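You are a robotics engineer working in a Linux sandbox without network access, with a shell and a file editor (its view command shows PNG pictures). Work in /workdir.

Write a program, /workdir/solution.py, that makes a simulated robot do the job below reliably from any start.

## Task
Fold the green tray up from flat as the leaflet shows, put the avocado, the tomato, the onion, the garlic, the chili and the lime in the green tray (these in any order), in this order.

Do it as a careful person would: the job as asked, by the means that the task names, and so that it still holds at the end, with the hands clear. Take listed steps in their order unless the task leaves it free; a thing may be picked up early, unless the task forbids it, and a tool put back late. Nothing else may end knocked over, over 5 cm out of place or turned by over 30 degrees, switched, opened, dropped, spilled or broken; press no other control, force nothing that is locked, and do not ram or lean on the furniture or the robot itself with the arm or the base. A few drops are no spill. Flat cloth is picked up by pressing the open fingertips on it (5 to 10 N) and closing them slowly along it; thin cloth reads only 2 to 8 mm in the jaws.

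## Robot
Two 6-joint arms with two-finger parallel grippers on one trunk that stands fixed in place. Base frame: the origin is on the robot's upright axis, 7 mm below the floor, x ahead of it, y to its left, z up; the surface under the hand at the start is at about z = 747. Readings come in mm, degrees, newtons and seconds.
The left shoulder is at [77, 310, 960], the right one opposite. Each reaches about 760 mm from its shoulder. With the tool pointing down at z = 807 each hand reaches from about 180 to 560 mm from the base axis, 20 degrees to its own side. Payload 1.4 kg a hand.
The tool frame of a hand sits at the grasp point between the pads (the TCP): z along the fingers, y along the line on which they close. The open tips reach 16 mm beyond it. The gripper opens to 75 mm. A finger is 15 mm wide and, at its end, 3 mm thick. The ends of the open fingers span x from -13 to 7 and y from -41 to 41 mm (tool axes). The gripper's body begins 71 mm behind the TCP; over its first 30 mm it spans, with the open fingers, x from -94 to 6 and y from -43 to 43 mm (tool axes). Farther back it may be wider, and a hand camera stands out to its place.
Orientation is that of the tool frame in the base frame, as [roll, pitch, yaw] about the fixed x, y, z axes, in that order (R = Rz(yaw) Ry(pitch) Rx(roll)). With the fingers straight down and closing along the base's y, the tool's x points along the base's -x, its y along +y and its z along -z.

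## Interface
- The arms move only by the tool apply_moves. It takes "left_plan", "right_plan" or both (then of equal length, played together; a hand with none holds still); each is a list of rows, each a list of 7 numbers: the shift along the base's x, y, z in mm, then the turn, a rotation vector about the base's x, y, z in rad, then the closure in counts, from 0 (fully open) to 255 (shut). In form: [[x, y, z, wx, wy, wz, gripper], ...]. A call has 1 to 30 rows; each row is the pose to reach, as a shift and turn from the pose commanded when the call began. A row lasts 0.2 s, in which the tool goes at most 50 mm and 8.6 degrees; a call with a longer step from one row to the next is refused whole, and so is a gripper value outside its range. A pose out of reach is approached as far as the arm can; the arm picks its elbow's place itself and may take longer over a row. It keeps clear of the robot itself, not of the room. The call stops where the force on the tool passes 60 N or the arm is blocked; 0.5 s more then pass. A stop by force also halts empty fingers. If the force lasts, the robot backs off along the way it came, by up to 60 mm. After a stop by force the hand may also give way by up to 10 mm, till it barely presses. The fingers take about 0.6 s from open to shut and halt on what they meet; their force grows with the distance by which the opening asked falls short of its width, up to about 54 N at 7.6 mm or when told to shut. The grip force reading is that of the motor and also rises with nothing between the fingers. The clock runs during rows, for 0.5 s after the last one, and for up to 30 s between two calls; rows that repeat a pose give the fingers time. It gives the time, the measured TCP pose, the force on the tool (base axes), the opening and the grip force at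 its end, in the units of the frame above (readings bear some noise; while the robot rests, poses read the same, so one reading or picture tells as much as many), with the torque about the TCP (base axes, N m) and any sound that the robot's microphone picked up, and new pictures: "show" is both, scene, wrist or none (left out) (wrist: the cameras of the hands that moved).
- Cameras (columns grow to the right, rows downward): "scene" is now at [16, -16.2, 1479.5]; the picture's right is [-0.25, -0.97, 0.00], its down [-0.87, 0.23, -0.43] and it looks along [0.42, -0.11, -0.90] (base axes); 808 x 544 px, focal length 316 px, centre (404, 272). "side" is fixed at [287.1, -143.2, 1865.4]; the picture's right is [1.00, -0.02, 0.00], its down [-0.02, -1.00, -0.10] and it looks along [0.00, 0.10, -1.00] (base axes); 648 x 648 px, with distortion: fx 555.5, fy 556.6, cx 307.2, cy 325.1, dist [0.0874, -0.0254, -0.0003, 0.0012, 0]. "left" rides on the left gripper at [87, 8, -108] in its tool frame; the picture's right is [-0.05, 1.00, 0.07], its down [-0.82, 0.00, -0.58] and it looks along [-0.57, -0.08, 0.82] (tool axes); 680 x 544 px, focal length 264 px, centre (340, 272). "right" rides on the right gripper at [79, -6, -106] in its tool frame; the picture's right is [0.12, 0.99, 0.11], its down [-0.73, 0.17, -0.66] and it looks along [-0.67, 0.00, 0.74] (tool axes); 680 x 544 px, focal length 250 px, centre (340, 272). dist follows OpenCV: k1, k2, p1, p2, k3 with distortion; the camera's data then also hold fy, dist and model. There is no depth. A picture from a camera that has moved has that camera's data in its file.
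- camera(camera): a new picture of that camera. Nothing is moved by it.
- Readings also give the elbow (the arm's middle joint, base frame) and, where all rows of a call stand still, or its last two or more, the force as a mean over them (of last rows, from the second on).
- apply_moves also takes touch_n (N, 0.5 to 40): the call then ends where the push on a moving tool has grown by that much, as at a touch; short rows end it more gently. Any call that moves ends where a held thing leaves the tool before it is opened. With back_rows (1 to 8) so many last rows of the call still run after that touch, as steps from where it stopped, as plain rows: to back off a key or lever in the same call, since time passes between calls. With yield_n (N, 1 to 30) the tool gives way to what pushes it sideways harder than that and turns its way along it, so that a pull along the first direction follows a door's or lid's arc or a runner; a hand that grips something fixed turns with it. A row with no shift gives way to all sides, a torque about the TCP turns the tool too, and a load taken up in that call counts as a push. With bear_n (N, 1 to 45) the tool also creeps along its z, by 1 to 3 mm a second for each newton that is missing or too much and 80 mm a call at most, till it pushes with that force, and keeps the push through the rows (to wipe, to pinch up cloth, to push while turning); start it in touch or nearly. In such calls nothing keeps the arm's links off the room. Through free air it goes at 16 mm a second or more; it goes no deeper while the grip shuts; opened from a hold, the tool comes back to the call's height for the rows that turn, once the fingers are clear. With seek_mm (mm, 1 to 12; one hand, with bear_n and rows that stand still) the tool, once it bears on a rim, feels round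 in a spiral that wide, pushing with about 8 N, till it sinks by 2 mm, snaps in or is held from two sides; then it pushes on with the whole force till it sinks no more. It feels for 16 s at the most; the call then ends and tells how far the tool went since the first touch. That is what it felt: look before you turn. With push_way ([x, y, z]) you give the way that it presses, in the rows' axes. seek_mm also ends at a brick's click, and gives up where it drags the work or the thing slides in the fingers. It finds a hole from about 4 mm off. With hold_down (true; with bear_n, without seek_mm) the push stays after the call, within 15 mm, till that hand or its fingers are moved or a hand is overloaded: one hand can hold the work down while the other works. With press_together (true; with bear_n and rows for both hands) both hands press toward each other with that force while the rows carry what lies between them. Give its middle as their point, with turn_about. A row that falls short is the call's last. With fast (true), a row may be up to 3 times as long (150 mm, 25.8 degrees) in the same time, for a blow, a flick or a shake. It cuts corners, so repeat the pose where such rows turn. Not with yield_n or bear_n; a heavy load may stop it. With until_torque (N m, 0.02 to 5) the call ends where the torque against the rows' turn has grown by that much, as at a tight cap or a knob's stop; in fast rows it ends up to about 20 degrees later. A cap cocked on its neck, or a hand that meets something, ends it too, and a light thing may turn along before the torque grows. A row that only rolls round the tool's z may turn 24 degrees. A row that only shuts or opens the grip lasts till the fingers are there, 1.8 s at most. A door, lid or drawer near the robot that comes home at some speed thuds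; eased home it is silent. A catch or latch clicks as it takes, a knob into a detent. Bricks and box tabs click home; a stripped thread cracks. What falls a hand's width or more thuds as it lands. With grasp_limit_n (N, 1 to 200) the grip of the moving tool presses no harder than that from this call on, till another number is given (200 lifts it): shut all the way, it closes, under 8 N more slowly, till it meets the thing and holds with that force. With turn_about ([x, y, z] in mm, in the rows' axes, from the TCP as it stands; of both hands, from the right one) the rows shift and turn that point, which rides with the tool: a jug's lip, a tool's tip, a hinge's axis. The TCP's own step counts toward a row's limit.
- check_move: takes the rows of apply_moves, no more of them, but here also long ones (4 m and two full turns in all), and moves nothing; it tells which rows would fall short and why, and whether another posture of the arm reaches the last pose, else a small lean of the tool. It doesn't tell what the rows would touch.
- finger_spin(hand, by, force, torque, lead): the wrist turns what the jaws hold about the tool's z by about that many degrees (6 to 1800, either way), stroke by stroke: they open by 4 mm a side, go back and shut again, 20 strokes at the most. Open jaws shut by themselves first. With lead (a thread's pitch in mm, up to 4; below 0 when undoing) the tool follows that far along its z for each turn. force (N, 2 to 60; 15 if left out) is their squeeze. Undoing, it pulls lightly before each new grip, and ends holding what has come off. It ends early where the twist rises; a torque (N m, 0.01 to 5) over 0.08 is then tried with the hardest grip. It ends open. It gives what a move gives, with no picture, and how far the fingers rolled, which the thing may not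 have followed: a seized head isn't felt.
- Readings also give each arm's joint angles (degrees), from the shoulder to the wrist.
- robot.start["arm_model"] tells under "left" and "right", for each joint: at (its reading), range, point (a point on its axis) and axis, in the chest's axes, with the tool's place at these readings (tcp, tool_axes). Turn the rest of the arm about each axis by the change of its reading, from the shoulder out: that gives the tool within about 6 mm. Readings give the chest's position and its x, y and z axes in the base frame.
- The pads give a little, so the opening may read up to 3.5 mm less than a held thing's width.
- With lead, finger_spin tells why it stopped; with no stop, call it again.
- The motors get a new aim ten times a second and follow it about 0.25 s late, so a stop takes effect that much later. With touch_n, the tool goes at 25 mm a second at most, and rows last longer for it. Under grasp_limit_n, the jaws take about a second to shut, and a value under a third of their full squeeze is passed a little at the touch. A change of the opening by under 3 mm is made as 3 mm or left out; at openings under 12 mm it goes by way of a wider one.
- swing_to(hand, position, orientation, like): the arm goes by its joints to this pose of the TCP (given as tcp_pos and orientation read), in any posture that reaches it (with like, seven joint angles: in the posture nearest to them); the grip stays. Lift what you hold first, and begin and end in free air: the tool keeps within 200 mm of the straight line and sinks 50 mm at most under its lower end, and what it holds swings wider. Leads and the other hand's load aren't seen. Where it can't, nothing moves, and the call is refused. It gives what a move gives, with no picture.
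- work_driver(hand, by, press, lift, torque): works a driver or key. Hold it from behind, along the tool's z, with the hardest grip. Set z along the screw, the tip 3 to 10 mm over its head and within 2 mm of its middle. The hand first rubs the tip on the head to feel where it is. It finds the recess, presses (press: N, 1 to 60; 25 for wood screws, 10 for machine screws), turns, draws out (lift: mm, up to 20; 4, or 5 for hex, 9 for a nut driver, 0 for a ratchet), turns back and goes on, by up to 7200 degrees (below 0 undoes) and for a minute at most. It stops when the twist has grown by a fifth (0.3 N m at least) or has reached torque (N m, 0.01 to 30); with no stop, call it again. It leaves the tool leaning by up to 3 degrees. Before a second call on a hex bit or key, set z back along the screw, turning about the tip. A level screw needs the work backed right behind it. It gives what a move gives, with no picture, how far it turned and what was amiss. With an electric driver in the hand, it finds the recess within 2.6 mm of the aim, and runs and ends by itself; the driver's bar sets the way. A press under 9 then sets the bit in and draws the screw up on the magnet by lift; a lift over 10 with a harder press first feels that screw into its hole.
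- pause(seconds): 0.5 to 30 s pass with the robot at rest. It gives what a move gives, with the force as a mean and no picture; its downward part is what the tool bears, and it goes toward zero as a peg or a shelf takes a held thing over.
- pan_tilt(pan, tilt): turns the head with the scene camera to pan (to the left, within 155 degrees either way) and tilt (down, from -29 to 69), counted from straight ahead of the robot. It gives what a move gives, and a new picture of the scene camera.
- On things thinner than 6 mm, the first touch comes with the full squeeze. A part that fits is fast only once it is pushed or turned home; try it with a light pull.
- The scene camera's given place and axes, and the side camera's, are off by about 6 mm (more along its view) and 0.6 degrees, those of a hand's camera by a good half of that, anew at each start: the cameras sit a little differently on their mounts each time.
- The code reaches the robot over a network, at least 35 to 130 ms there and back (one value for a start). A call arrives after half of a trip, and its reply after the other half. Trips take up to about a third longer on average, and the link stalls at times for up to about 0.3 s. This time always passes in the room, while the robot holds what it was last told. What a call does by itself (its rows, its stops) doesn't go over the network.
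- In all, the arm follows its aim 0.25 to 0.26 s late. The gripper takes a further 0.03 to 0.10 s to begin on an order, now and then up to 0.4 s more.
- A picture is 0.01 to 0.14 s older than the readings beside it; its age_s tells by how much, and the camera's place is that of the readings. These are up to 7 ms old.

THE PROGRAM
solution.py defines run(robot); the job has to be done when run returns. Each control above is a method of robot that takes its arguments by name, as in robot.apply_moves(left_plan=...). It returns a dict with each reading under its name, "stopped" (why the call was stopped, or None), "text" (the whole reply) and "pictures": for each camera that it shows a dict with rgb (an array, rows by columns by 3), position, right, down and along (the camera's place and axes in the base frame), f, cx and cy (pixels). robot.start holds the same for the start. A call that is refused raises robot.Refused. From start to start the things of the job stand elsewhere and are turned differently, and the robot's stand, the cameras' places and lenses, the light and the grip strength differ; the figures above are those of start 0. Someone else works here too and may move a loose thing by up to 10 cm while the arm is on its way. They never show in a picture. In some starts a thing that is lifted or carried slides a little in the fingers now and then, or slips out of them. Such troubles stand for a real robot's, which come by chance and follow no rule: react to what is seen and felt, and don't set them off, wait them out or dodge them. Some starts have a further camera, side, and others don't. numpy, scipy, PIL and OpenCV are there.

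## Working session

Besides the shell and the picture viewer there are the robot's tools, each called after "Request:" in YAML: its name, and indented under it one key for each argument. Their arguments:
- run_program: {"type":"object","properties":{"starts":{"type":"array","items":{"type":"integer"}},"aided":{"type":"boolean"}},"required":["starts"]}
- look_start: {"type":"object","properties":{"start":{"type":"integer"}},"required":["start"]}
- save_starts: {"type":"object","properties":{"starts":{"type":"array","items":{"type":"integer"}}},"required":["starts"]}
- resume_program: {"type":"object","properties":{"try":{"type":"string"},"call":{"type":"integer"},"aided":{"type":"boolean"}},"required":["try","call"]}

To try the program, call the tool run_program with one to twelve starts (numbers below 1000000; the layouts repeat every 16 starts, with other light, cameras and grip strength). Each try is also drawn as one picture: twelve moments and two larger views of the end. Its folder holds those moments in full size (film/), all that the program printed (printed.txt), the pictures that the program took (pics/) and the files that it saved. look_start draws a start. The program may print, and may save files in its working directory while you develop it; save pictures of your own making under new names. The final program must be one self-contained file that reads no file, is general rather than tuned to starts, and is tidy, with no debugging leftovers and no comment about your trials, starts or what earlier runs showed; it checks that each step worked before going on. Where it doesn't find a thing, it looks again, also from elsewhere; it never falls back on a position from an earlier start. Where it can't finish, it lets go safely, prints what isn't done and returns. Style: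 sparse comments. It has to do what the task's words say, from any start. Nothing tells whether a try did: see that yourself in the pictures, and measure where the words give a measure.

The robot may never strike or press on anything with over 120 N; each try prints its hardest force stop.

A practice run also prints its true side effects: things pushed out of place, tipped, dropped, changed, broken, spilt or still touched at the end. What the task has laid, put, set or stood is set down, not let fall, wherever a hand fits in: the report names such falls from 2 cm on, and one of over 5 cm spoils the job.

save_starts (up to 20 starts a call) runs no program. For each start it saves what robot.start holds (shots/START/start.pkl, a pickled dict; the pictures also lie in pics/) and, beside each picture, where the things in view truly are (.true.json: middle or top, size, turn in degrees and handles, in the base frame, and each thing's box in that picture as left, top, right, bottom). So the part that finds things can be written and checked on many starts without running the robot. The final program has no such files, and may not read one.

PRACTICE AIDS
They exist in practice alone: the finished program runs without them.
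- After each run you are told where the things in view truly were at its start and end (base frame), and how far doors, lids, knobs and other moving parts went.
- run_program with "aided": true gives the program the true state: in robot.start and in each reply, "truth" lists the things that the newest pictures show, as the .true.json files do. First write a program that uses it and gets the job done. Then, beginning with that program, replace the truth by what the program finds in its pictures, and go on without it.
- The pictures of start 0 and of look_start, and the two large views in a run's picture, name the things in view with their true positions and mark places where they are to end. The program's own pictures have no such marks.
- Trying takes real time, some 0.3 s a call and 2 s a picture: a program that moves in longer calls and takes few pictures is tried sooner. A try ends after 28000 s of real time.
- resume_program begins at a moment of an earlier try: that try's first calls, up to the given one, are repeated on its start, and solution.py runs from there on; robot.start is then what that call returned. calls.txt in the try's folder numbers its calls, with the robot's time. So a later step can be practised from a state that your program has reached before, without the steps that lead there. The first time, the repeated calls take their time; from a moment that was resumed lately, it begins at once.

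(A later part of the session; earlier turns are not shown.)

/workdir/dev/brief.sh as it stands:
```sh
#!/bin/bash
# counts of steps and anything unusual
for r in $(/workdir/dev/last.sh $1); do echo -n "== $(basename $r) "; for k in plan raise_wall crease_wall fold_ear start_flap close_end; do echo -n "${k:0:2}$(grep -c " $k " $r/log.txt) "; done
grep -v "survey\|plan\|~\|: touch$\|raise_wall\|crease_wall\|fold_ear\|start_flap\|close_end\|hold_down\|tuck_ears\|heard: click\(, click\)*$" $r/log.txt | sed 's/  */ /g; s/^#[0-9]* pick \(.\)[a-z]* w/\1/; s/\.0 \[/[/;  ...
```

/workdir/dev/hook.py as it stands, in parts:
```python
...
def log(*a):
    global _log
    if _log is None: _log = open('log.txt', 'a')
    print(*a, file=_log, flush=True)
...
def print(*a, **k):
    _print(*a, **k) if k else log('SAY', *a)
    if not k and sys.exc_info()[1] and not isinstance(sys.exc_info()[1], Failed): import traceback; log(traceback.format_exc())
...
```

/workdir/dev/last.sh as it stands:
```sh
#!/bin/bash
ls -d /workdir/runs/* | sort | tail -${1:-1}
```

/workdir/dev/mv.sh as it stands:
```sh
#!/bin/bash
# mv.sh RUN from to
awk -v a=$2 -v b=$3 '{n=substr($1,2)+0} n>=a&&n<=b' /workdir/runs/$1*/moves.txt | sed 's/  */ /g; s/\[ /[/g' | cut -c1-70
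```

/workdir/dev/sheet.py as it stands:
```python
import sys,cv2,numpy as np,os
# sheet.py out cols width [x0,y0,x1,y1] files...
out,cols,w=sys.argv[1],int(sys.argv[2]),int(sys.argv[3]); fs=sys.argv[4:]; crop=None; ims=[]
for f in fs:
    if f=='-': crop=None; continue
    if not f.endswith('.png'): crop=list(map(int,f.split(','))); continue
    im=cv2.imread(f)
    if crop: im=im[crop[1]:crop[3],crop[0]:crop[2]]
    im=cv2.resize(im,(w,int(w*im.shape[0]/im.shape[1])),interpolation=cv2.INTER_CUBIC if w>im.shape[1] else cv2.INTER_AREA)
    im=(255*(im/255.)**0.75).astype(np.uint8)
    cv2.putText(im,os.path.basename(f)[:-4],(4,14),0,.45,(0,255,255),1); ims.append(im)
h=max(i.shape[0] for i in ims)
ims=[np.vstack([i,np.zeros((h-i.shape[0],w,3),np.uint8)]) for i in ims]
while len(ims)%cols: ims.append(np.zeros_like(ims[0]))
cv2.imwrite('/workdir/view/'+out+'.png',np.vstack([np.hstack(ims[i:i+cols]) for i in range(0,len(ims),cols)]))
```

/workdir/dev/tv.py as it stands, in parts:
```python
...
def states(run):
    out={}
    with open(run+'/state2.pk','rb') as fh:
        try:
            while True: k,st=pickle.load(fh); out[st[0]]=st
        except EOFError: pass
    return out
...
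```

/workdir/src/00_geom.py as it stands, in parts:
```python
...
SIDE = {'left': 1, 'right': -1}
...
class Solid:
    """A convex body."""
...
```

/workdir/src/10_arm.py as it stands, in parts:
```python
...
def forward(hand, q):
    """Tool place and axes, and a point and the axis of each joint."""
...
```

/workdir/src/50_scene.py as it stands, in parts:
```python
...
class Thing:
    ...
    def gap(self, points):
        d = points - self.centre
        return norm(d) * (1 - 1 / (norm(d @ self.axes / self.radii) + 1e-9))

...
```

Request:
run_program:
  starts: [1,3,4,5,6,7,8,12]
  aided: true

```text
start 1: the program ran to its end; ended at 1125 s after 691 calls; force stops 0; side effects: none; picture: runs/090_start1/film.png
truly, at the start (base frame, mm): green tray middle [446.0, 11.0, 746.0], turned -64.0 degrees; avocado middle [643.0, 235.0, 771.0], turned -98.0 degrees; green tray inside top [450.0, 13.0, 747.0], turned -64.0 degrees; tomato middle [520.0, -429.0, 763.0], turned -92.0 degrees; onion middle [410.0, -456.0, 769.0], turned 20.0 degrees; garlic middle [759.0, -372.0, 766.0], turned -17.0 degrees; chili middle [523.0, 235.0, 755.0], turned -115.0 degrees; lime middle [500.0, 404.0, 765.0], turned -1.0 degrees; green tray left inner wall middle [350.0, 208.0, 746.0], turned to 0.0 degrees (shut 90.0, open 0.0); green tray left wall top middle [363.0, 182.0, 746.0], turned to 0.0 degrees (shut 90.0, open 0.0); green tray left back ear middle [473.0, 212.0, 746.0], turned to 0.0 degrees (shut 90.0, open 0.0); green tray left outer wall middle [376.0, 155.0, 746.0], turned to 0.0 degrees (shut 90.0, open 0.0); green tray left front ear middle [272.0, 114.0, 746.0], turned to 0.0 degrees (shut 90.0, open 0.0); green tray right front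 ear middle [420.0, -190.0, 746.0], turned to 0.0 degrees (shut 90.0, open 0.0)
truly, at the end (base frame, mm): green tray middle [383.0, -23.0, 746.0], turned -90.0 degrees; avocado middle [348.0, -11.0, 774.0], turned -22.0 degrees; green tray inside top [387.0, -23.0, 747.0], turned -90.0 degrees; tomato middle [353.0, -105.0, 766.0], turned 34.0 degrees; onion middle [423.0, -92.0, 772.0], turned 44.0 degrees; garlic middle [759.0, -372.0, 766.0], turned -17.0 degrees; chili middle [341.0, 60.0, 758.0], turned 154.0 degrees; lime middle [417.0, 62.0, 768.0], turned -124.0 degrees; green tray right wall top middle [384.0, -153.0, 799.0], turned to 90.3 degrees (shut 90.0, open 0.0); green tray right front ear middle [337.0, -153.0, 771.0], turned to 89.7 degrees (shut 90.0, open 0.0); green tray right outer wall middle [384.0, -156.0, 772.0], turned to 89.5 degrees (shut 90.0, open 0.0); green tray right inner wall middle [384.0, -149.0, 773.0], turned to 88.9 degrees (shut 90.0, open 0.0); green tray right back ear middle [432.0, -153.0, 771.0], turned to 89.7 degrees (shut 90.0, open 0.0); green tray left wall top middle [382.0, 107.0, 799.0], turned to 90.5 degrees (shut 90.0, open 0.0); green tray left front ear middle [335.0, 107.0, 771.0], turned to 89.7 degrees (shut 90.0, open 0.0); green tray left outer wall middle [382.0, 111.0, 772.0], turned to 89.5 degrees (shut 90.0, open 0.0)
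truly, parts that move: green tray left inner wall turns from 90 (shut) to 0 (open) degrees: 0 at the start, 0 to 109.7 on the way, 88.7 at the end; green tray left wall top turns from 90 (shut) to 0 (open) degrees: 0 at the start, -0.1 to 99 on the way, 90.5 at the end; green tray left back ear turns from 90 (shut) to 0 (open) degrees: 0 at the start, -20.8 to 156.5 on the way, 89.7 at the end; green tray left outer wall turns from 90 (shut) to 0 (open) degrees: 0 at the start, 0 to 92.4 on the way, 89.5 at the end; green tray left front ear turns from 90 (shut) to 0 (open) degrees: 0 at the start, -0.8 to 153.1 on the way, 89.7 at the end; green tray right front ear turns from 90 (shut) to 0 (open) degrees: 0 at the start, -14.9 to 154 on the way, 89.7 at the end; green tray right inner wall turns from 90 (shut) to 0 (open) degrees: 0 at the start, 0 to 108.9 on the way, 88.9 at the end; green tray right wall top turns from 90 (shut) to 0 (open) degrees: 0 at the start, 0 to 98.4 on the way, 90.3 at the end

start 3: the program ran to its end; ended at 1003 s after 552 calls; force stops 0; side effects: none; picture: runs/090_start3/film.png
truly, at the start (base frame, mm): green tray middle [382.0, -29.0, 746.0], turned 94.0 degrees; avocado middle [399.0, 370.0, 772.0], turned 105.0 degrees; green tray inside top [378.0, -29.0, 748.0], turned 94.0 degrees; tomato middle [398.0, -356.0, 766.0], turned -92.0 degrees; onion middle [302.0, -308.0, 774.0], turned 109.0 degrees; garlic middle [579.0, -528.0, 766.0], turned 151.0 degrees; chili middle [569.0, 189.0, 754.0], turned -22.0 degrees; lime middle [351.0, 259.0, 766.0], turned 17.0 degrees; green tray right outer wall middle [370.0, 131.0, 746.0], turned to 0.0 degrees (shut 90.0, open 0.0); green tray right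 back ear middle [258.0, 132.0, 746.0], turned to 0.0 degrees (shut 90.0, open 0.0); green tray right wall top middle [368.0, 161.0, 746.0], turned to 0.0 degrees (shut 90.0, open 0.0); green tray right inner wall middle [365.0, 190.0, 746.0], turned to 0.0 degrees (shut 90.0, open 0.0); green tray back wall middle [269.0, -37.0, 746.0], turned to 0.0 degrees (shut 90.0, open 0.0); green tray left back ear middle [283.0, -206.0, 746.0], turned to 0.0 degrees (shut 90.0, open 0.0); green tray left wall top middle [396.0, -218.0, 746.0], turned to 0.0 degrees (shut 90.0, open 0.0); green tray left inner wall middle [398.0, -247.0, 746.0], turned to 0.0 degrees (shut 90.0, open 0.0)
truly, at the end (base frame, mm): green tray middle [386.0, -39.0, 746.0], turned 95.0 degrees; avocado middle [351.0, 26.0, 775.0], turned 161.0 degrees; green tray inside top [382.0, -39.0, 748.0], turned 95.0 degrees; tomato middle [350.0, -111.0, 769.0], turned -61.0 degrees; onion middle [431.0, -104.0, 777.0], turned 117.0 degrees; garlic middle [355.0, -60.0, 769.0], turned -119.0 degrees; chili middle [427.0, -39.0, 757.0], turned -113.0 degrees; lime middle [432.0, 31.0, 769.0], turned 9.0 degrees; green tray left wall top middle [396.0, -169.0, 799.0], turned to 89.3 degrees (shut 90.0, open 0.0); green tray left back ear middle [349.0, -173.0, 772.0], turned to 89.7 degrees (shut 90.0, open 0.0); green tray left outer wall middle [397.0, -172.0, 773.0], turned to 89.5 degrees (shut 90.0, open 0.0); green tray left inner wall middle [396.0, -165.0, 773.0], turned to 90.0 degrees (shut 90.0, open 0.0); green tray left front ear middle [444.0, -165.0, 772.0], turned to 89.7 degrees (shut 90.0, open 0.0); green tray right wall top middle [375.0, 91.0, 799.0], turned to 90.2 degrees (shut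 90.0, open 0.0); green tray right back ear middle [328.0, 87.0, 772.0], turned to 89.7 degrees (shut 90.0, open 0.0); green tray right outer wall middle [375.0, 94.0, 773.0], turned to 89.5 degrees (shut 90.0, open 0.0)
truly, parts that move: green tray right outer wall turns from 90 (shut) to 0 (open) degrees: 0 at the start, 0 to 92.1 on the way, 89.5 at the end; green tray right back ear turns from 90 (shut) to 0 (open) degrees: 0 at the start, -14.2 to 151.6 on the way, 89.7 at the end; green tray right wall top turns from 90 (shut) to 0 (open) degrees: 0 at the start, -0.1 to 98.2 on the way, 90.2 at the end; green tray right inner wall turns from 90 (shut) to 0 (open) degrees: 0 at the start, 0 to 110.1 on the way, 89 at the end; green tray back wall turns from 90 (shut) to 0 (open) degrees: 0 at the start, 0 to 141.5 on the way, 89.3 at the end; green tray left back ear turns from 90 (shut) to 0 (open) degrees: 0 at the start, -14.2 to 154.2 on the way, 89.7 at the end; green tray left wall top turns from 90 (shut) to 0 (open) degrees: 0 at the start, -0.1 to 97.8 on the way, 89.3 at the end; green tray left inner wall turns from 90 (shut) to 0 (open) degrees: 0 at the start, 0 to 110.2 on the way, 90 at the end

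start 4: the program ran to its end; ended at 848 s after 482 calls; force stops 0; side effects: none; picture: runs/090_start4/film.png
truly, at the start (base frame, mm): green tray middle [331.0, 140.0, 746.0], turned -53.0 degrees; avocado middle [529.0, 498.0, 771.0], turned 78.0 degrees; green tray inside top [335.0, 142.0, 748.0], turned -53.0 degrees; tomato middle [549.0, -182.0, 764.0], turned -92.0 degrees; onion middle [644.0, -305.0, 772.0], turned 61.0 degrees; garlic middle [343.0, -215.0, 766.0], turned -149.0 degrees; chili middle [297.0, 494.0, 756.0], turned 114.0 degrees; lime middle [399.0, 489.0, 768.0], turned -35.0 degrees; green tray right front ear middle [342.0, -63.0, 746.0], turned to 0.0 degrees (shut 90.0, open 0.0); green tray front wall middle [240.0, 72.0, 746.0], turned to 0.0 degrees (shut 90.0, open 0.0); green tray right outer wall middle [427.0, 11.0, 746.0], turned to 0.0 degrees (shut 90.0, open 0.0); green tray right wall top middle [444.0, -13.0, 746.0], turned to 0.0 degrees (shut 90.0, open 0.0); green tray right inner wall middle [462.0, -37.0, 746.0], turned to 0.0 degrees (shut 90.0, open 0.0); green tray left inner wall middle [201.0, 316.0, 746.0], turned to 0.0 degrees (shut 90.0, open 0.0); green tray left back ear middle [320.0, 342.0, 746.0], turned to 0.0 degrees (shut 90.0, open 0.0); green tray left wall top middle [218.0, 292.0, 746.0], turned to 0.0 degrees (shut 90.0, open 0.0)
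truly, at the end (base frame, mm): green tray middle [361.0, 71.0, 746.0], turned -85.0 degrees; avocado middle [326.0, 134.0, 774.0], turned -18.0 degrees; green tray inside top [365.0, 71.0, 748.0], turned -85.0 degrees; tomato middle [337.0, -14.0, 767.0], turned 50.0 degrees; onion middle [388.0, 72.0, 775.0], turned 156.0 degrees; garlic middle [406.0, 9.0, 769.0], turned -163.0 degrees; chili middle [394.0, 141.0, 759.0], turned -85.0 degrees; lime middle [314.0, 60.0, 771.0], turned -7.0 degrees; green tray left wall top middle [348.0, 200.0, 799.0], turned to 88.9 degrees (shut 90.0, open 0.0); green tray left outer wall middle [348.0, 204.0, 773.0], turned to 89.5 degrees (shut 90.0, open 0.0); green tray left front ear middle [301.0, 196.0, 772.0], turned to 89.7 degrees (shut 90.0, open 0.0); green tray left inner wall middle [349.0, 197.0, 773.0], turned to 90.3 degrees (shut 90.0, open 0.0); green tray left back ear middle [395.0, 205.0, 772.0], turned to 89.7 degrees (shut 90.0, open 0.0)
truly, parts that move: green tray right front ear turns from 90 (shut) to 0 (open) degrees: 0 at the start, -14.1 to 152.6 on the way, 89.7 at the end; green tray front wall turns from 90 (shut) to 0 (open) degrees: 0 at the start, 0 to 141.4 on the way, 89.4 at the end; green tray right outer wall turns from 90 (shut) to 0 (open) degrees: 0 at the start, 0 to 90.4 on the way, 89.5 at the end; green tray right wall top turns from 90 (shut) to 0 (open) degrees: 0 at the start, 0 to 98.5 on the way, 81 at the end; green tray right inner wall turns from 90 (shut) to 0 (open) degrees: 0 at the start, 0 to 110.3 on the way, 98.1 at the end; green tray left inner wall turns from 90 (shut) to 0 (open) degrees: 0 at the start, 0 to 110.6 on the way, 90.3 at the end; green tray left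 back ear turns from 90 (shut) to 0 (open) degrees: 0 at the start, -18.8 to 156.5 on the way, 89.7 at the end; green tray left wall top turns from 90 (shut) to 0 (open) degrees: 0 at the start, 0 to 98.3 on the way, 88.9 at the end

start 5: the program ran to its end; ended at 934 s after 532 calls; force stops 0; side effects: none; picture: runs/090_start5/film.png
truly, at the start (base frame, mm): green tray middle [444.0, 46.0, 738.0], turned 75.0 degrees; avocado middle [274.0, 443.0, 765.0], turned 54.0 degrees; green tray inside top [440.0, 47.0, 740.0], turned 75.0 degrees; tomato middle [691.0, -188.0, 757.0], turned -44.0 degrees; onion middle [778.0, -310.0, 765.0], turned 145.0 degrees; garlic middle [543.0, -276.0, 759.0], turned -124.0 degrees; chili middle [344.0, 343.0, 748.0], turned -121.0 degrees; lime middle [560.0, 506.0, 758.0], turned 15.0 degrees; green tray right back ear middle [379.0, 237.0, 738.0], turned to 0.0 degrees (shut 90.0, open 0.0); green tray back wall middle [334.0, 74.0, 738.0], turned to 0.0 degrees (shut 90.0, open 0.0); green tray right outer wall middle [484.0, 200.0, 738.0], turned to 0.0 degrees (shut 90.0, open 0.0); green tray right wall top middle [492.0, 229.0, 738.0], turned to 0.0 degrees (shut 90.0, open 0.0); green tray right inner wall middle [499.0, 258.0, 738.0], turned to 0.0 degrees (shut 90.0, open 0.0); green tray right front ear middle [595.0, 181.0, 738.0], turned to 0.0 degrees (shut 90.0, open 0.0); green tray left inner wall middle [389.0, -167.0, 738.0], turned to 0.0 degrees (shut 90.0, open 0.0); green tray front wall middle [553.0, 17.0, 738.0], turned to 0.0 degrees (shut 90.0, open 0.0)
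truly, at the end (base frame, mm): green tray middle [379.0, 50.0, 738.0], turned 91.0 degrees; avocado middle [349.0, 113.0, 768.0], turned -32.0 degrees; green tray inside top [375.0, 50.0, 740.0], turned 91.0 degrees; tomato middle [407.0, -27.0, 760.0], turned 23.0 degrees; onion middle [825.0, -313.0, 765.0], turned 131.0 degrees; garlic middle [319.0, -20.0, 762.0], turned -127.0 degrees; chili middle [420.0, 138.0, 751.0], turned 62.0 degrees; lime middle [413.0, 68.0, 761.0], turned -9.0 degrees; green tray right wall top middle [378.0, 180.0, 792.0], turned to 88.8 degrees (shut 90.0, open 0.0); green tray right back ear middle [331.0, 180.0, 764.0], turned to 89.7 degrees (shut 90.0, open 0.0); green tray right outer wall middle [378.0, 184.0, 765.0], turned to 89.5 degrees (shut 90.0, open 0.0); green tray right inner wall middle [378.0, 176.0, 766.0], turned to 90.4 degrees (shut 90.0, open 0.0); green tray right front ear middle [426.0, 181.0, 764.0], turned to 89.7 degrees (shut 90.0, open 0.0); green tray left wall top middle [381.0, -80.0, 791.0], turned to 91.1 degrees (shut 90.0, open 0.0); green tray left back ear middle [333.0, -81.0, 764.0], turned to 89.7 degrees (shut 90.0, open 0.0); green tray left outer wall middle [381.0, -83.0, 765.0], turned to 89.5 degrees (shut 90.0, open 0.0)
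truly, parts that move: green tray right back ear turns from 90 (shut) to 0 (open) degrees: 0 at the start, -13 to 154.5 on the way, 89.7 at the end; green tray back wall turns from 90 (shut) to 0 (open) degrees: 0 at the start, 0 to 140.9 on the way, 89.4 at the end; green tray right outer wall turns from 90 (shut) to 0 (open) degrees: 0 at the start, 0 to 91.1 on the way, 89.5 at the end; green tray right wall top turns from 90 (shut) to 0 (open) degrees: 0 at the start, 0 to 98.2 on the way, 88.8 at the end; green tray right inner wall turns from 90 (shut) to 0 (open) degrees: 0 at the start, 0 to 110.8 on the way, 90.4 at the end; green tray right front ear turns from 90 (shut) to 0 (open) degrees: 0 at the start, -20.8 to 153.7 on the way, 89.7 at the end; green tray left inner wall turns from 90 (shut) to 0 (open) degrees: 0 at the start, 0 to 110.8 on the way, 88.1 at the end; green tray front wall turns from 90 (shut) to 0 (open) degrees: 0 at the start, 0 to 143.7 on the way, 89.4 at the end

start 6: the program ran to its end; ended at 1063 s after 617 calls; force stops 0; side effects: none; picture: runs/090_start6/film.png
truly, at the start (base frame, mm): green tray middle [393.0, -8.0, 735.0], turned -68.0 degrees; avocado middle [553.0, 333.0, 761.0], turned -124.0 degrees; green tray inside top [397.0, -6.0, 737.0], turned -68.0 degrees; tomato middle [610.0, -233.0, 754.0], turned -93.0 degrees; onion middle [467.0, -336.0, 760.0], turned 80.0 degrees; garlic middle [562.0, -420.0, 755.0], turned -166.0 degrees; chili middle [215.0, 333.0, 744.0], turned -28.0 degrees; lime middle [367.0, 326.0, 756.0], turned 6.0 degrees; green tray left outer wall middle [333.0, 140.0, 735.0], turned to 0.0 degrees (shut 90.0, open 0.0); green tray left wall top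 middle [322.0, 168.0, 735.0], turned to 0.0 degrees (shut 90.0, open 0.0); green tray left inner wall middle [311.0, 195.0, 735.0], turned to 0.0 degrees (shut 90.0, open 0.0); green tray left back ear middle [433.0, 191.0, 735.0], turned to 0.0 degrees (shut 90.0, open 0.0); green tray left front ear middle [226.0, 107.0, 735.0], turned to 0.0 degrees (shut 90.0, open 0.0); green tray back wall middle [498.0, 35.0, 735.0], turned to 0.0 degrees (shut 90.0, open 0.0); green tray front wall middle [288.0, -50.0, 735.0], turned to 0.0 degrees (shut 90.0, open 0.0); green tray right front ear middle [353.0, -207.0, 735.0], turned to 0.0 degrees (shut 90.0, open 0.0)
truly, at the end (base frame, mm): green tray middle [395.0, 13.0, 735.0], turned -88.0 degrees; avocado middle [361.0, 91.0, 764.0], turned 118.0 degrees; green tray inside top [399.0, 13.0, 737.0], turned -88.0 degrees; tomato middle [347.0, -11.0, 757.0], turned -70.0 degrees; onion middle [368.0, -79.0, 763.0], turned 175.0 degrees; garlic middle [426.0, -55.0, 758.0], turned 157.0 degrees; chili middle [424.0, 4.0, 747.0], turned -116.0 degrees; lime middle [444.0, 82.0, 759.0], turned 4.0 degrees; green tray left wall top middle [390.0, 143.0, 789.0], turned to 87.2 degrees (shut 90.0, open 0.0); green tray left front ear middle [343.0, 141.0, 761.0], turned to 89.7 degrees (shut 90.0, open 0.0); green tray left outer wall middle [390.0, 146.0, 762.0], turned to 89.5 degrees (shut 90.0, open 0.0); green tray left inner wall middle [390.0, 139.0, 763.0], turned to 92.0 degrees (shut 90.0, open 0.0); green tray left back ear middle [438.0, 145.0, 761.0], turned to 89.7 degrees (shut 90.0, open 0.0); green tray right wall top middle [399.0, -117.0, 789.0], turned to 87.1 degrees (shut 90.0, open 0.0); green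 tray right front ear middle [352.0, -119.0, 761.0], turned to 89.7 degrees (shut 90.0, open 0.0); green tray right outer wall middle [400.0, -121.0, 762.0], turned to 89.5 degrees (shut 90.0, open 0.0)
truly, parts that move: green tray left outer wall turns from 90 (shut) to 0 (open) degrees: 0 at the start, 0 to 90.9 on the way, 89.5 at the end; green tray left wall top turns from 90 (shut) to 0 (open) degrees: 0 at the start, 0 to 98.8 on the way, 87.2 at the end; green tray left inner wall turns from 90 (shut) to 0 (open) degrees: 0 at the start, 0 to 110.6 on the way, 92 at the end; green tray left back ear turns from 90 (shut) to 0 (open) degrees: 0 at the start, -24 to 156.5 on the way, 89.7 at the end; green tray left front ear turns from 90 (shut) to 0 (open) degrees: 0 at the start, -12.9 to 152.8 on the way, 89.7 at the end; green tray back wall turns from 90 (shut) to 0 (open) degrees: 0 at the start, 0 to 144.8 on the way, 89.4 at the end; green tray front wall turns from 90 (shut) to 0 (open) degrees: 0 at the start, 0 to 140.9 on the way, 89.4 at the end; green tray right front ear turns from 90 (shut) to 0 (open) degrees: 0 at the start, -0.9 to 152.3 on the way, 89.7 at the end

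start 7: the program ran to its end; ended at 1031 s after 587 calls; force stops 0; side effects: none; picture: runs/090_start7/film.png
truly, at the start (base frame, mm): green tray middle [497.0, -57.0, 742.0], turned -93.0 degrees; avocado middle [633.0, 425.0, 768.0], turned -23.0 degrees; green tray inside top [501.0, -58.0, 743.0], turned -93.0 degrees; tomato middle [533.0, -403.0, 761.0], turned -107.0 degrees; onion middle [358.0, -442.0, 767.0], turned -68.0 degrees; garlic middle [367.0, -357.0, 762.0], turned -166.0 degrees; chili middle [453.0, 284.0, 751.0], turned 117.0 degrees; lime middle [572.0, 285.0, 763.0], turned 24.0 degrees; green tray right front ear middle [376.0, -220.0, 742.0], turned to 0.0 degrees (shut 90.0, open 0.0); green tray front wall middle [384.0, -51.0, 742.0], turned to 0.0 degrees (shut 90.0, open 0.0); green tray right outer wall middle [488.0, -217.0, 742.0], turned to 0.0 degrees (shut 90.0, open 0.0); green tray right wall top middle [486.0, -247.0, 742.0], turned to 0.0 degrees (shut 90.0, open 0.0); green tray right inner wall middle [484.0, -276.0, 742.0], turned to 0.0 degrees (shut 90.0, open 0.0); green tray left front ear middle [395.0, 118.0, 742.0], turned to 0.0 degrees (shut 90.0, open 0.0); green tray right back ear middle [599.0, -233.0, 742.0], turned to 0.0 degrees (shut 90.0, open 0.0); green tray left outer wall middle [506.0, 102.0, 742.0], turned to 0.0 degrees (shut 90.0, open 0.0)
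truly, at the end (base frame, mm): green tray middle [361.0, -165.0, 742.0], turned -97.0 degrees; avocado middle [408.0, -149.0, 764.0], turned -160.0 degrees; green tray inside top [365.0, -165.0, 743.0], turned -97.0 degrees; tomato middle [402.0, -233.0, 764.0], turned -77.0 degrees; onion middle [317.0, -245.0, 770.0], turned 30.0 degrees; garlic middle [327.0, -179.0, 765.0], turned -14.0 degrees; chili middle [393.0, -91.0, 754.0], turned 51.0 degrees; lime middle [312.0, -99.0, 767.0], turned 10.0 degrees; green tray right wall top middle [346.0, -294.0, 794.0], turned to 93.4 degrees (shut 90.0, open 0.0); green tray right outer wall middle [345.0, -297.0, 768.0], turned to 89.5 degrees (shut 90.0, open 0.0); green tray right front ear middle [299.0, -288.0, 767.0], turned to 89.7 degrees (shut 90.0, open 0.0); green tray right inner wall middle [346.0, -290.0, 768.0], turned to 85.9 degrees (shut 90.0, open 0.0); green tray right back ear middle [393.0, -300.0, 767.0], turned to 89.7 degrees (shut 90.0, open 0.0); green tray front wall middle [275.0, -154.0, 768.0], turned to 89.4 degrees (shut 90.0, open 0.0); green tray back wall middle [448.0, -175.0, 768.0], turned to 89.2 degrees (shut 90.0, open 0.0)
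truly, parts that move: green tray right front ear turns from 90 (shut) to 0 (open) degrees: 0 at the start, -12.2 to 154.8 on the way, 89.7 at the end; green tray front wall turns from 90 (shut) to 0 (open) degrees: 0 at the start, -0.1 to 140.5 on the way, 89.4 at the end; green tray right outer wall turns from 90 (shut) to 0 (open) degrees: 0 at the start, 0 to 90 on the way, 89.5 at the end; green tray right wall top turns from 90 (shut) to 0 (open) degrees: 0 at the start, -0.1 to 98.4 on the way, 93.4 at the end; green tray right inner wall turns from 90 (shut) to 0 (open) degrees: 0 at the start, 0 to 109.6 on the way, 85.9 at the end; green tray left front ear turns from 90 (shut) to 0 (open) degrees: 0 at the start, -12.2 to 152.6 on the way, 89.7 at the end; green tray right back ear turns from 90 (shut) to 0 (open) degrees: 0 at the start, -26.5 to 157.7 on the way, 89.7 at the end; green tray left outer wall turns from 90 (shut) to 0 (open) degrees: 0 at the start, 0 to 91.6 on the way, 89.5 at the end

start 8: the program ran to its end; ended at 817 s after 462 calls; force stops 0; side effects: gk avocado was dropped, not set down; avocado was let fall 6 cm into its place; picture: runs/090_start8/film.png
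truly, at the start (base frame, mm): green tray middle [345.0, 58.0, 749.0], turned -78.0 degrees; avocado middle [688.0, 188.0, 776.0], turned 128.0 degrees; green tray inside top [349.0, 59.0, 751.0], turned -78.0 degrees; tomato middle [532.0, -367.0, 770.0], turned -120.0 degrees; onion middle [513.0, -198.0, 773.0], turned 95.0 degrees; garlic middle [257.0, -401.0, 769.0], turned 173.0 degrees; chili middle [561.0, 274.0, 759.0], turned -8.0 degrees; lime middle [413.0, 361.0, 769.0], turned 1.0 degrees; green tray right inner wall middle [389.0, -156.0, 749.0], turned to 0.0 degrees (shut 90.0, open 0.0); green tray right wall top middle [383.0, -128.0, 749.0], turned to 0.0 degrees (shut 90.0, open 0.0); green tray right outer wall middle [377.0, -98.0, 749.0], turned to 0.0 degrees (shut 90.0, open 0.0); green tray right front ear middle [269.0, -130.0, 749.0], turned to 0.0 degrees (shut 90.0, open 0.0); green tray right back ear middle [488.0, -85.0, 749.0], turned to 0.0 degrees (shut 90.0, open 0.0); green tray left outer wall middle [313.0, 215.0, 749.0], turned to 0.0 degrees (shut 90.0, open 0.0); green tray left wall top middle [307.0, 244.0, 749.0], turned to 0.0 degrees (shut 90.0, open 0.0); green tray left front ear middle [201.0, 202.0, 749.0], turned to 0.0 degrees (shut 90.0, open 0.0)
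truly, at the end (base frame, mm): green tray middle [371.0, 46.0, 749.0], turned -90.0 degrees; avocado middle [409.0, 144.0, 779.0], turned 173.0 degrees; green tray inside top [375.0, 46.0, 751.0], turned -90.0 degrees; tomato middle [331.0, -20.0, 773.0], turned -93.0 degrees; onion middle [411.0, -29.0, 776.0], turned 82.0 degrees; garlic middle [322.0, 48.0, 772.0], turned -161.0 degrees; chili middle [387.0, 41.0, 762.0], turned -42.0 degrees; lime middle [321.0, 123.0, 772.0], turned -38.0 degrees; green tray left wall top middle [371.0, 177.0, 803.0], turned to 87.8 degrees (shut 90.0, open 0.0); green tray left front ear middle [324.0, 176.0, 775.0], turned to 89.7 degrees (shut 90.0, open 0.0); green tray left outer wall middle [371.0, 180.0, 776.0], turned to 89.5 degrees (shut 90.0, open 0.0); green tray left inner wall middle [371.0, 173.0, 777.0], turned to 91.4 degrees (shut 90.0, open 0.0); green tray left back ear middle [419.0, 176.0, 775.0], turned to 89.7 degrees (shut 90.0, open 0.0); green tray right wall top middle [371.0, -84.0, 802.0], turned to 89.0 degrees (shut 90.0, open 0.0); green tray right front ear middle [324.0, -84.0, 775.0], turned to 89.7 degrees (shut 90.0, open 0.0); green tray right outer wall middle [371.0, -87.0, 776.0], turned to 89.5 degrees (shut 90.0, open 0.0)
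truly, parts that move: green tray right inner wall turns from 90 (shut) to 0 (open) degrees: 0 at the start, 0 to 111.1 on the way, 90.3 at the end; green tray right wall top turns from 90 (shut) to 0 (open) degrees: 0 at the start, 0 to 99 on the way, 89 at the end; green tray right outer wall turns from 90 (shut) to 0 (open) degrees: 0 at the start, 0 to 90.4 on the way, 89.5 at the end; green tray right front ear turns from 90 (shut) to 0 (open) degrees: 0 at the start, -10.8 to 152.4 on the way, 89.7 at the end; green tray right back ear turns from 90 (shut) to 0 (open) degrees: 0 at the start, -10.6 to 156.3 on the way, 89.7 at the end; green tray left outer wall turns from 90 (shut) to 0 (open) degrees: 0 at the start, 0 to 90.7 on the way, 89.5 at the end; green tray left wall top turns from 90 (shut) to 0 (open) degrees: 0 at the start, 0 to 98 on the way, 87.8 at the end; green tray left front ear turns from 90 (shut) to 0 (open) degrees: 0 at the start, -10.8 to 152.6 on the way, 89.7 at the end

start 12: the program ran to its end; ended at 987 s after 543 calls; force stops 0; side effects: none; picture: runs/090_start12/film.png
truly, at the start (base frame, mm): green tray middle [407.0, -23.0, 739.0], turned -117.0 degrees; avocado middle [616.0, 276.0, 762.0], turned 5.0 degrees; green tray inside top [410.0, -25.0, 740.0], turned -117.0 degrees; tomato middle [511.0, -301.0, 759.0], turned -95.0 degrees; onion middle [229.0, -385.0, 764.0], turned -151.0 degrees; garlic middle [401.0, -374.0, 759.0], turned -16.0 degrees; chili middle [698.0, 406.0, 747.0], turned -62.0 degrees; lime middle [447.0, 395.0, 759.0], turned -55.0 degrees; green tray right front ear middle [230.0, -123.0, 739.0], turned to 0.0 degrees (shut 90.0, open 0.0); green tray right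 outer wall middle [334.0, -166.0, 739.0], turned to 0.0 degrees (shut 90.0, open 0.0); green tray right wall top middle [320.0, -192.0, 739.0], turned to 0.0 degrees (shut 90.0, open 0.0); green tray right inner wall middle [307.0, -218.0, 739.0], turned to 0.0 degrees (shut 90.0, open 0.0); green tray front wall middle [306.0, 28.0, 739.0], turned to 0.0 degrees (shut 90.0, open 0.0); green tray right back ear middle [429.0, -225.0, 739.0], turned to 0.0 degrees (shut 90.0, open 0.0); green tray back wall middle [507.0, -75.0, 739.0], turned to 0.0 degrees (shut 90.0, open 0.0); green tray left front ear middle [384.0, 178.0, 739.0], turned to 0.0 degrees (shut 90.0, open 0.0)
truly, at the end (base frame, mm): green tray middle [387.0, -30.0, 739.0], turned -93.0 degrees; avocado middle [360.0, 46.0, 765.0], turned -54.0 degrees; green tray inside top [391.0, -30.0, 740.0], turned -93.0 degrees; tomato middle [351.0, -110.0, 762.0], turned -8.0 degrees; onion middle [426.0, -100.0, 767.0], turned -127.0 degrees; garlic middle [328.0, -31.0, 762.0], turned -6.0 degrees; chili middle [435.0, 1.0, 750.0], turned -172.0 degrees; lime middle [425.0, 47.0, 762.0], turned -141.0 degrees; green tray right wall top middle [381.0, -160.0, 792.0], turned to 89.9 degrees (shut 90.0, open 0.0); green tray right front ear middle [334.0, -158.0, 765.0], turned to 89.7 degrees (shut 90.0, open 0.0); green tray right outer wall middle [381.0, -163.0, 765.0], turned to 89.5 degrees (shut 90.0, open 0.0); green tray right inner wall middle [382.0, -156.0, 766.0], turned to 89.3 degrees (shut 90.0, open 0.0); green tray right back ear middle [429.0, -162.0, 765.0], turned to 89.7 degrees (shut 90.0, open 0.0); green tray left wall top middle [393.0, 100.0, 792.0], turned to 90.2 degrees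 (shut 90.0, open 0.0); green tray left front ear middle [345.0, 102.0, 765.0], turned to 89.7 degrees (shut 90.0, open 0.0); green tray left outer wall middle [393.0, 103.0, 765.0], turned to 89.5 degrees (shut 90.0, open 0.0)
truly, parts that move: green tray right front ear turns from 90 (shut) to 0 (open) degrees: 0 at the start, -11.6 to 154.1 on the way, 89.7 at the end; green tray right outer wall turns from 90 (shut) to 0 (open) degrees: 0 at the start, 0 to 90.5 on the way, 89.5 at the end; green tray right wall top turns from 90 (shut) to 0 (open) degrees: 0 at the start, 0 to 98.5 on the way, 89.9 at the end; green tray right inner wall turns from 90 (shut) to 0 (open) degrees: 0 at the start, 0 to 109.7 on the way, 89.3 at the end; green tray front wall turns from 90 (shut) to 0 (open) degrees: 0 at the start, 0 to 140.2 on the way, 89.3 at the end; green tray right back ear turns from 90 (shut) to 0 (open) degrees: 0 at the start, -16.5 to 157.3 on the way, 89.7 at the end; green tray back wall turns from 90 (shut) to 0 (open) degrees: 0 at the start, 0 to 142.1 on the way, 89.3 at the end; green tray left front ear turns from 90 (shut) to 0 (open) degrees: 0 at the start, -0.8 to 151.8 on the way, 89.7 at the end
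```

```bash
cd /workdir; dev/brief.sh 8
```

```text
== 090_start1 pl6 ra4 cr2 fo4 st2 cl6  #290 stopped in row 2 (left hand): the held thing left the tool; #331 stopped in row 2 (right hand): the held thing left the tool;c25.3 27[-6,0,9];t51.3 55[-5,0,-1];l41.6 44[-7,0,-3]; #445 left hand OOR: row 6 (row 6: the arm can't take that pose from this posture; short by 2.0 mm and 4.0 degrees); #447 left hand OOR: row 2 (row 2: the arm can't take that pose from this posture; short by 2.0 mm and 6.0 degrees); #449 left hand OOR: row 2 (row 2: the arm can't take that pose from this posture; short by 2.0 mm and 3.0 degrees); #450 left hand OOR: row 7 (row 7: the arm can't take that pose from this posture; short by 3.0 mm and 2.0 degrees); #451 left hand OOR: row 7 (row 7: the arm can't take that pose from this posture; short by 4.0 mm and 2.0 degrees); #452 left hand OOR: row 8 (row 8: the arm can't take that pose from this posture; short by 3.0 mm and 2.0 degrees);a52.4 57[-5,0,0];o48.3 49[-7,0,-4];SAY Looking again: the garlic does not lie still.;SAY Looking again: the garlic does not lie still.;SAY Looking again: there is no room to grasp the garlic.;SAY Looking again: the garlic does not lie still.;SAY Beginning a step anew: the rest was not found or could not be taken.;SAY Looking again: the garlic does not lie still.;SAY Looking again: the garlic does not lie still.;SAY Looking again: the garlic is no longer in sight.;SAY Looking again: the garlic does not lie still.;SAY Beginning a step anew: the rest was not found or could not be taken.;SAY Looking again: the garlic does not lie still.;SAY Looking again: the garlic does not lie still.;SAY Looking again: the garlic does not lie still.;SAY Looking again: the garlic does not lie still.;SAY Stopped: the rest was not found or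 could not be taken.;SAY Not done: packing the garlic.;
== 090_start12 pl7 ra4 cr2 fo4 st2 cl7  #308 stopped in row 2 (left hand): the held thing left the tool;t46.2 52[-5,0,-3]; #411 right hand OOR: row 1 (row 1: the arm would meet the robot's body; short by 4.0 mm and 0.0 degrees); #412 right hand OOR: row 1 (row 1: the arm would meet the robot's body; short by 4.0 mm and 0.0 degrees); #413 right hand OOR: row 1 (row 1: the arm would meet the robot's body; short by 3.0 mm and 0.0 degrees); #414 right hand OOR: row 1 (row 1: the arm would meet the robot's body; short by 4.0 mm and 0.0 degrees);o49.8 52[-6,0,-5];a49.4 52[-8,0,-2];l44.2 45[-6,0,-4];g47.7 48[-8,0,3];c15.2 25[-10,0,11];SAY The tray is folded and packed.;
== 090_start3 pl8 ra3 cr2 fo4 st2 cl6 a53.6 57[-5,0,-3];t49.6 54[-5,0,-3];l41.5 44[-6,0,-3];o53.6 56[-5,0,-4];g47.6 48[-4,0,3];c17.4 25[-1,0,11];SAY The tray is folded and packed.;
== 090_start4 pl4 ra2 cr2 fo4 st2 cl6  #145 the left forearm leant on something, up to 16 N | stopped in row 11 (left hand): the arm was blocked (forearm on something o;SAY Beginning a step anew: stopped in row 11 (left hand): the arm was blocked (forearm on something outside);a54.2 56[-5,0,-3];c19.2 28[-9,0,8];l45.0 47[-6,0,-4];t49.5 52[-4,0,-2];g46.2 48[-6,0,2];o50.0 52[-6,0,-2];SAY The tray is folded and packed.;
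== 090_start5 pl5 ra2 cr2 fo4 st2 cl6  #251 stopped in row 2 (left hand): the held thing left the tool;a56.3 59[-7,0,-5];c25.2 27[-5,0,7];g46.7 48[-6,0,0];l40.8 43[-5,0,-3];SAY Looking again: the jaws missed the tomato.;t52.9 58[-2,0,1];SAY Looking again: the jaws missed the onion.;SAY Looking again: the jaws missed the onion.;SAY Beginning a step anew: the rest was not found or could not be taken.;SAY Beginning a step anew: the rest was not found or could not be taken.;SAY Stopped: the rest was not found or could not be taken.;SAY Not done: packing the onion.;
== 090_start6 pl7 ra2 cr2 fo4 st2 cl6  #285 stopped in row 5 (left hand): the held thing left the tool;a53.3 57[-7,0,-3];SAY Looking again: the chili is no longer in sight.;l43.0 45[-5,0,-3];o48.5 51[-5,0,-2];g49.0 48[-5,0,3];t44.6 50[-3,0,3]; #510 left hand OOR: row 2 (row 2: the arm would meet the robot's body; short by 6.0 mm and 0.0 degrees); #511 left hand OOR: row 1 (row 1: the arm would meet the robot's body; short by 3.0 mm and 0.0 degrees); #512 left hand OOR: row 1 (row 1: the arm would meet the robot's body; short by 4.0 mm and 0.0 degrees); #513 left hand OOR: row 1 (row 1: the arm would meet the robot's body; short by 4.0 mm and 0.0 degrees);SAY Looking again: the chili has moved.; #526 left hand OOR: row 1 (row 1: the arm would meet the robot's body; short by 4.0 mm and 0.0 degrees); #527 left hand OOR: row 1 (row 1: the arm would meet the robot's body; short by 4.0 mm and 0.0 degrees); #528 left hand OOR: row 1 (row 1: the arm would meet the robot's body; short by 3.0 mm and 0.0 degrees); #529 left hand OOR: row 1 (row 1: the arm would meet the robot's body; short by 4.0 mm and 0.0 degrees);SAY Looking again: the chili has moved.; #542 left hand OOR: row 2 (row 2: the arm would meet the robot's body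; short by 7.0 mm and 0.0 degrees); #543 left hand OOR: row 2 (row 2: the arm would meet the robot's body; short by 7.0 mm and 0.0 degrees); #544 left hand OOR: row 1 (row 1: the arm would meet the robot's body; short by 3.0 mm and 0.0 degrees); #545 left hand OOR: row 1 (row 1: the arm would meet the robot's body; short by 3.0 mm and 0.0 degrees);SAY Looking again: the chili has moved.;SAY Beginning a step anew: the rest was not found or could not be taken.; #562 left hand OOR: row 1 (row 1: the arm would meet the robot's body; short by 4.0 mm and 0.0 degrees); #563 left hand OOR: row 1 (row 1: the arm would meet the robot's body; short by 3.0 mm and 0.0 degrees); #564 left hand OOR: row 1 (row 1: the arm would meet the robot's body; short by 5.0 mm and 0.0 degrees); #565 left hand OOR: row 1 (row 1: the arm would meet the robot's body; short by 3.0 mm and 0.0 degrees);SAY Looking again: the chili has moved.; #578 left hand OOR: row 2 (row 2: the arm would meet the robot's body; short by 7.0 mm and 0.0 degrees); #579 left hand OOR: row 1 (row 1: the arm would meet the robot's body; short by 3.0 mm and 0.0 degrees);
== 090_start7 pl5 ra2 cr2 fo4 st2 cl6 c26.2 28[-7,0,7];o50.1 53[-5,0,-5];t53.8 56[-6,0,-4];SAY Looking again: the garlic has moved.;l44.0 46[-6,0,-2];a55.3 59[-5,0,-2];SAY Looking again: the tray was not found.;g46.1 48[-6,0,0]; #505 stopped in row 4 (left hand): the held thing left the tool;a0.0 59[-5,0,-2];SAY Looking again: the avocado slipped out of the fingers.; #526 stopped in row 7 (left hand): the held thing left the tool;a0.0 59[-5,0,-3];SAY Looking again: the avocado slipped out of the fingers.; #547 stopped in row 10 (left hand): the held thing left the tool;a18.8 59[-8,0,-3];SAY Looking again: the avocado slipped out of the fingers.;SAY Beginning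 a step anew: the rest was not found or could not be taken.;a55.7 59[-6,0,-5];SAY The tray is folded and packed.;
== 090_start8 pl4 ra2 cr2 fo4 st2 cl6 l40.7 43[-6,0,-4];c20.5 28[-8,0,8];t52.4 55[-6,0,-4];o46.6 49[-9,0,-4];g47.3 48[-6,0,0];a45.1 60[-3,0,1]; #455 stopped in row 5 (left hand): the held thing left the tool;SAY Looking again: the avocado slipped out of the fingers.;SAY The tray is folded and packed.;
```

```bash
cd /workdir && grep -n "#14[0-9] \|#13[5-9] " runs/090_start4/log.txt | cut -c1-330; dev/mv.sh 090_start4 141 146; grep "^14[45] " runs/090_start4/servo.txt; grep "^14[45] " runs/090_start4/calls.txt; ls runs/090_start4/film | tr '\n' ' '; grep -h -B2 "forearm" runs/08*/log.txt | cut -c1-160 | head -12
```

```text
35:#137 hold_down r 355/4 rf-1(-1) T[381  70 747   4] tip[  -3 -167  110] w0 F[3 1 0]
36:#143 tuck_ears l 349/12 lb-8 lf-1 T[380  72 747   4] tip[  0 167 110] w0 F[0 1 0]
37:  #145 the left forearm leant on something, up to 16 N | stopped in row 11 (left hand): the arm was blocked (forearm on something outside); the commanded pose is now the measure
#141 hold_down r [-1 -87 0] w0.0 g46 [2 1 26]
#142 inspect l [-1 170 110] w0.0 g33 [0 1 0]
#144 fold_ear l [115 174 90] w0.0 g33 [-4 0 -1]
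#145 fold_ear l [85 182 24] w0.0 g33 [0 -1 0]
#145 fold_ear r [2 -83 2] w0.0 g46 [1 0 7]
#146 rise l [452 260 876] w0.0 g33 [0 -1 -1]
144 1 0.0 0.30 42.66 75.64 66.37 62.07 -87.33 0.38 42.45 75.93 66.33 62.42 -87.30 -3.70 0.20 -0.80
145 1 0.0 -0.69 58.18 66.28 76.49 61.57 -88.28 -0.69 58.18 66.28 76.49 61.57 -88.28 -0.20 -1.10 0.10
145 -1 0.0 36.36 41.48 101.45 24.72 66.61 -53.00 36.34 41.06 101.01 23.58 65.55 -53.03 0.60 -0.30 7.20
144 278.8 s apply_moves
145 281.5 s apply_moves
00_0s.png 01_43s.png 02_98s.png 03_162s.png 04_218s.png 05_353s.png 06_546s.png 07_618s.png 08_668s.png 09_747s.png 10_798s.png 11_848s.png #82 crease_wall l 335/9 F85(84) lf-4(-4) rf-20 T[384  69 746   3] tip[-30 185 111] w0 F[-1  0  0]
#88 hold_down r 367/4 rf-4(-4) T[385  67 746   3] tip[   0 -166  109] w0 F[ 2  0 -1]
  #94 the left forearm leant on something, up to 13 N
--
#142 raise_wall l 364/14 B-0(0) T[402  43 746  -2] tip[ 25 187 109] w0 F[3 0 1]
#145 ~pry l 30/194 T[402  43 746  -2] tip[168  94  25] w66 F[-2  1  1]
  #147 the left forearm leant on something, up to 6 N
```

```bash
cd /workdir && grep -l "leant on" runs/*/log.txt; cat > /tmp/t6.py <<'E'
__name__='x'; exec(open('/workdir/dev/tv.py').read())
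for lg in glob.glob('/workdir/runs/0[89]*/log.txt'):
    run=os.path.dirname(lg)
    for m in re.finditer(r'#(\d+) the (left|right) (\w+) leant',open(lg).read()):
        S=states(run); n=int(m[1]); leaf=Solid(*S[n][2]['body'][1])
        for l in open(run+'/servo.txt'):
            w=l.split()
            if int(w[0]) in (n-1,n) and int(w[1])==SIDE[m[2]]:
                q=np.array(w[9:15],float); p,R,pts,ax=forward(m[2],q); print(run[14:],w[0],q,'tcp',p,'wrist',pts[3],'gap',leaf.gap(pts[2:5]))
        print('   leaflet',leaf.points[:4].round().tolist())
E
python3 /tmp/t6.py; python3 dev/sheet.py a 2 700 runs/090_start4/film/04_218s.png runs/090_start4/film/03_162s.png
```

```text
runs/036_start0/log.txt
runs/045_start0/log.txt
runs/059_start16/log.txt
runs/064_start16/log.txt
runs/083_start4/log.txt
runs/083_start5/log.txt
runs/090_start4/log.txt
090_start4 144 [  0.4  42.5  75.9  66.3  62.4 -87.3] tcp [480.1 259.6 850.1] wrist [ 502.3  297.1 1091.1] gap [399.2 171.7 139.7]
090_start4 145 [ -0.7  58.2  66.3  76.5  61.6 -88.3] tcp [453.2 264.7 785. ] wrist [ 540.3  305.8 1010. ] gap [333.   97.8  84.6]
   leaflet [[656.0, -86.0, 747.0], [798.0, -30.0, 1012.0], [496.0, 311.0, 747.0], [638.0, 368.0, 1012.0]]
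083_start5 146 [ 26.3  78.7  26.1  80.3  91.7 -75.3] tcp [528.4 122.2 770.6] wrist [ 536.3   64.9 1007.6] gap [428.  277.9 244.9]
083_start5 147 [ 26.4  78.7  27.4  78.9  92.1 -75.2] tcp [528.6 121.9 765. ] wrist [ 535.5   63.7 1001.7] gap [428.5 276.  242.9]
   leaflet [[762.0, -47.0, 746.0], [905.0, 8.0, 1011.0], [608.0, 352.0, 746.0], [751.0, 407.0, 1011.0]]
083_start4 93 [  9.   60.3  43.6  85.   55.4 -76.9] tcp [500.4 171.2 859.1] wrist [ 555.5  221.9 1090.2] gap [339.7 151.4 123.4]
083_start4 94 [  9.2  69.8  39.   83.4  55.6 -76.6] tcp [504.  169.5 800.8] wrist [ 572.5  217.5 1029. ] gap [306.5 108.5  84. ]
   leaflet [[654.0, -87.0, 748.0], [796.0, -31.0, 1013.0], [496.0, 310.0, 748.0], [638.0, 367.0, 1013.0]]
```

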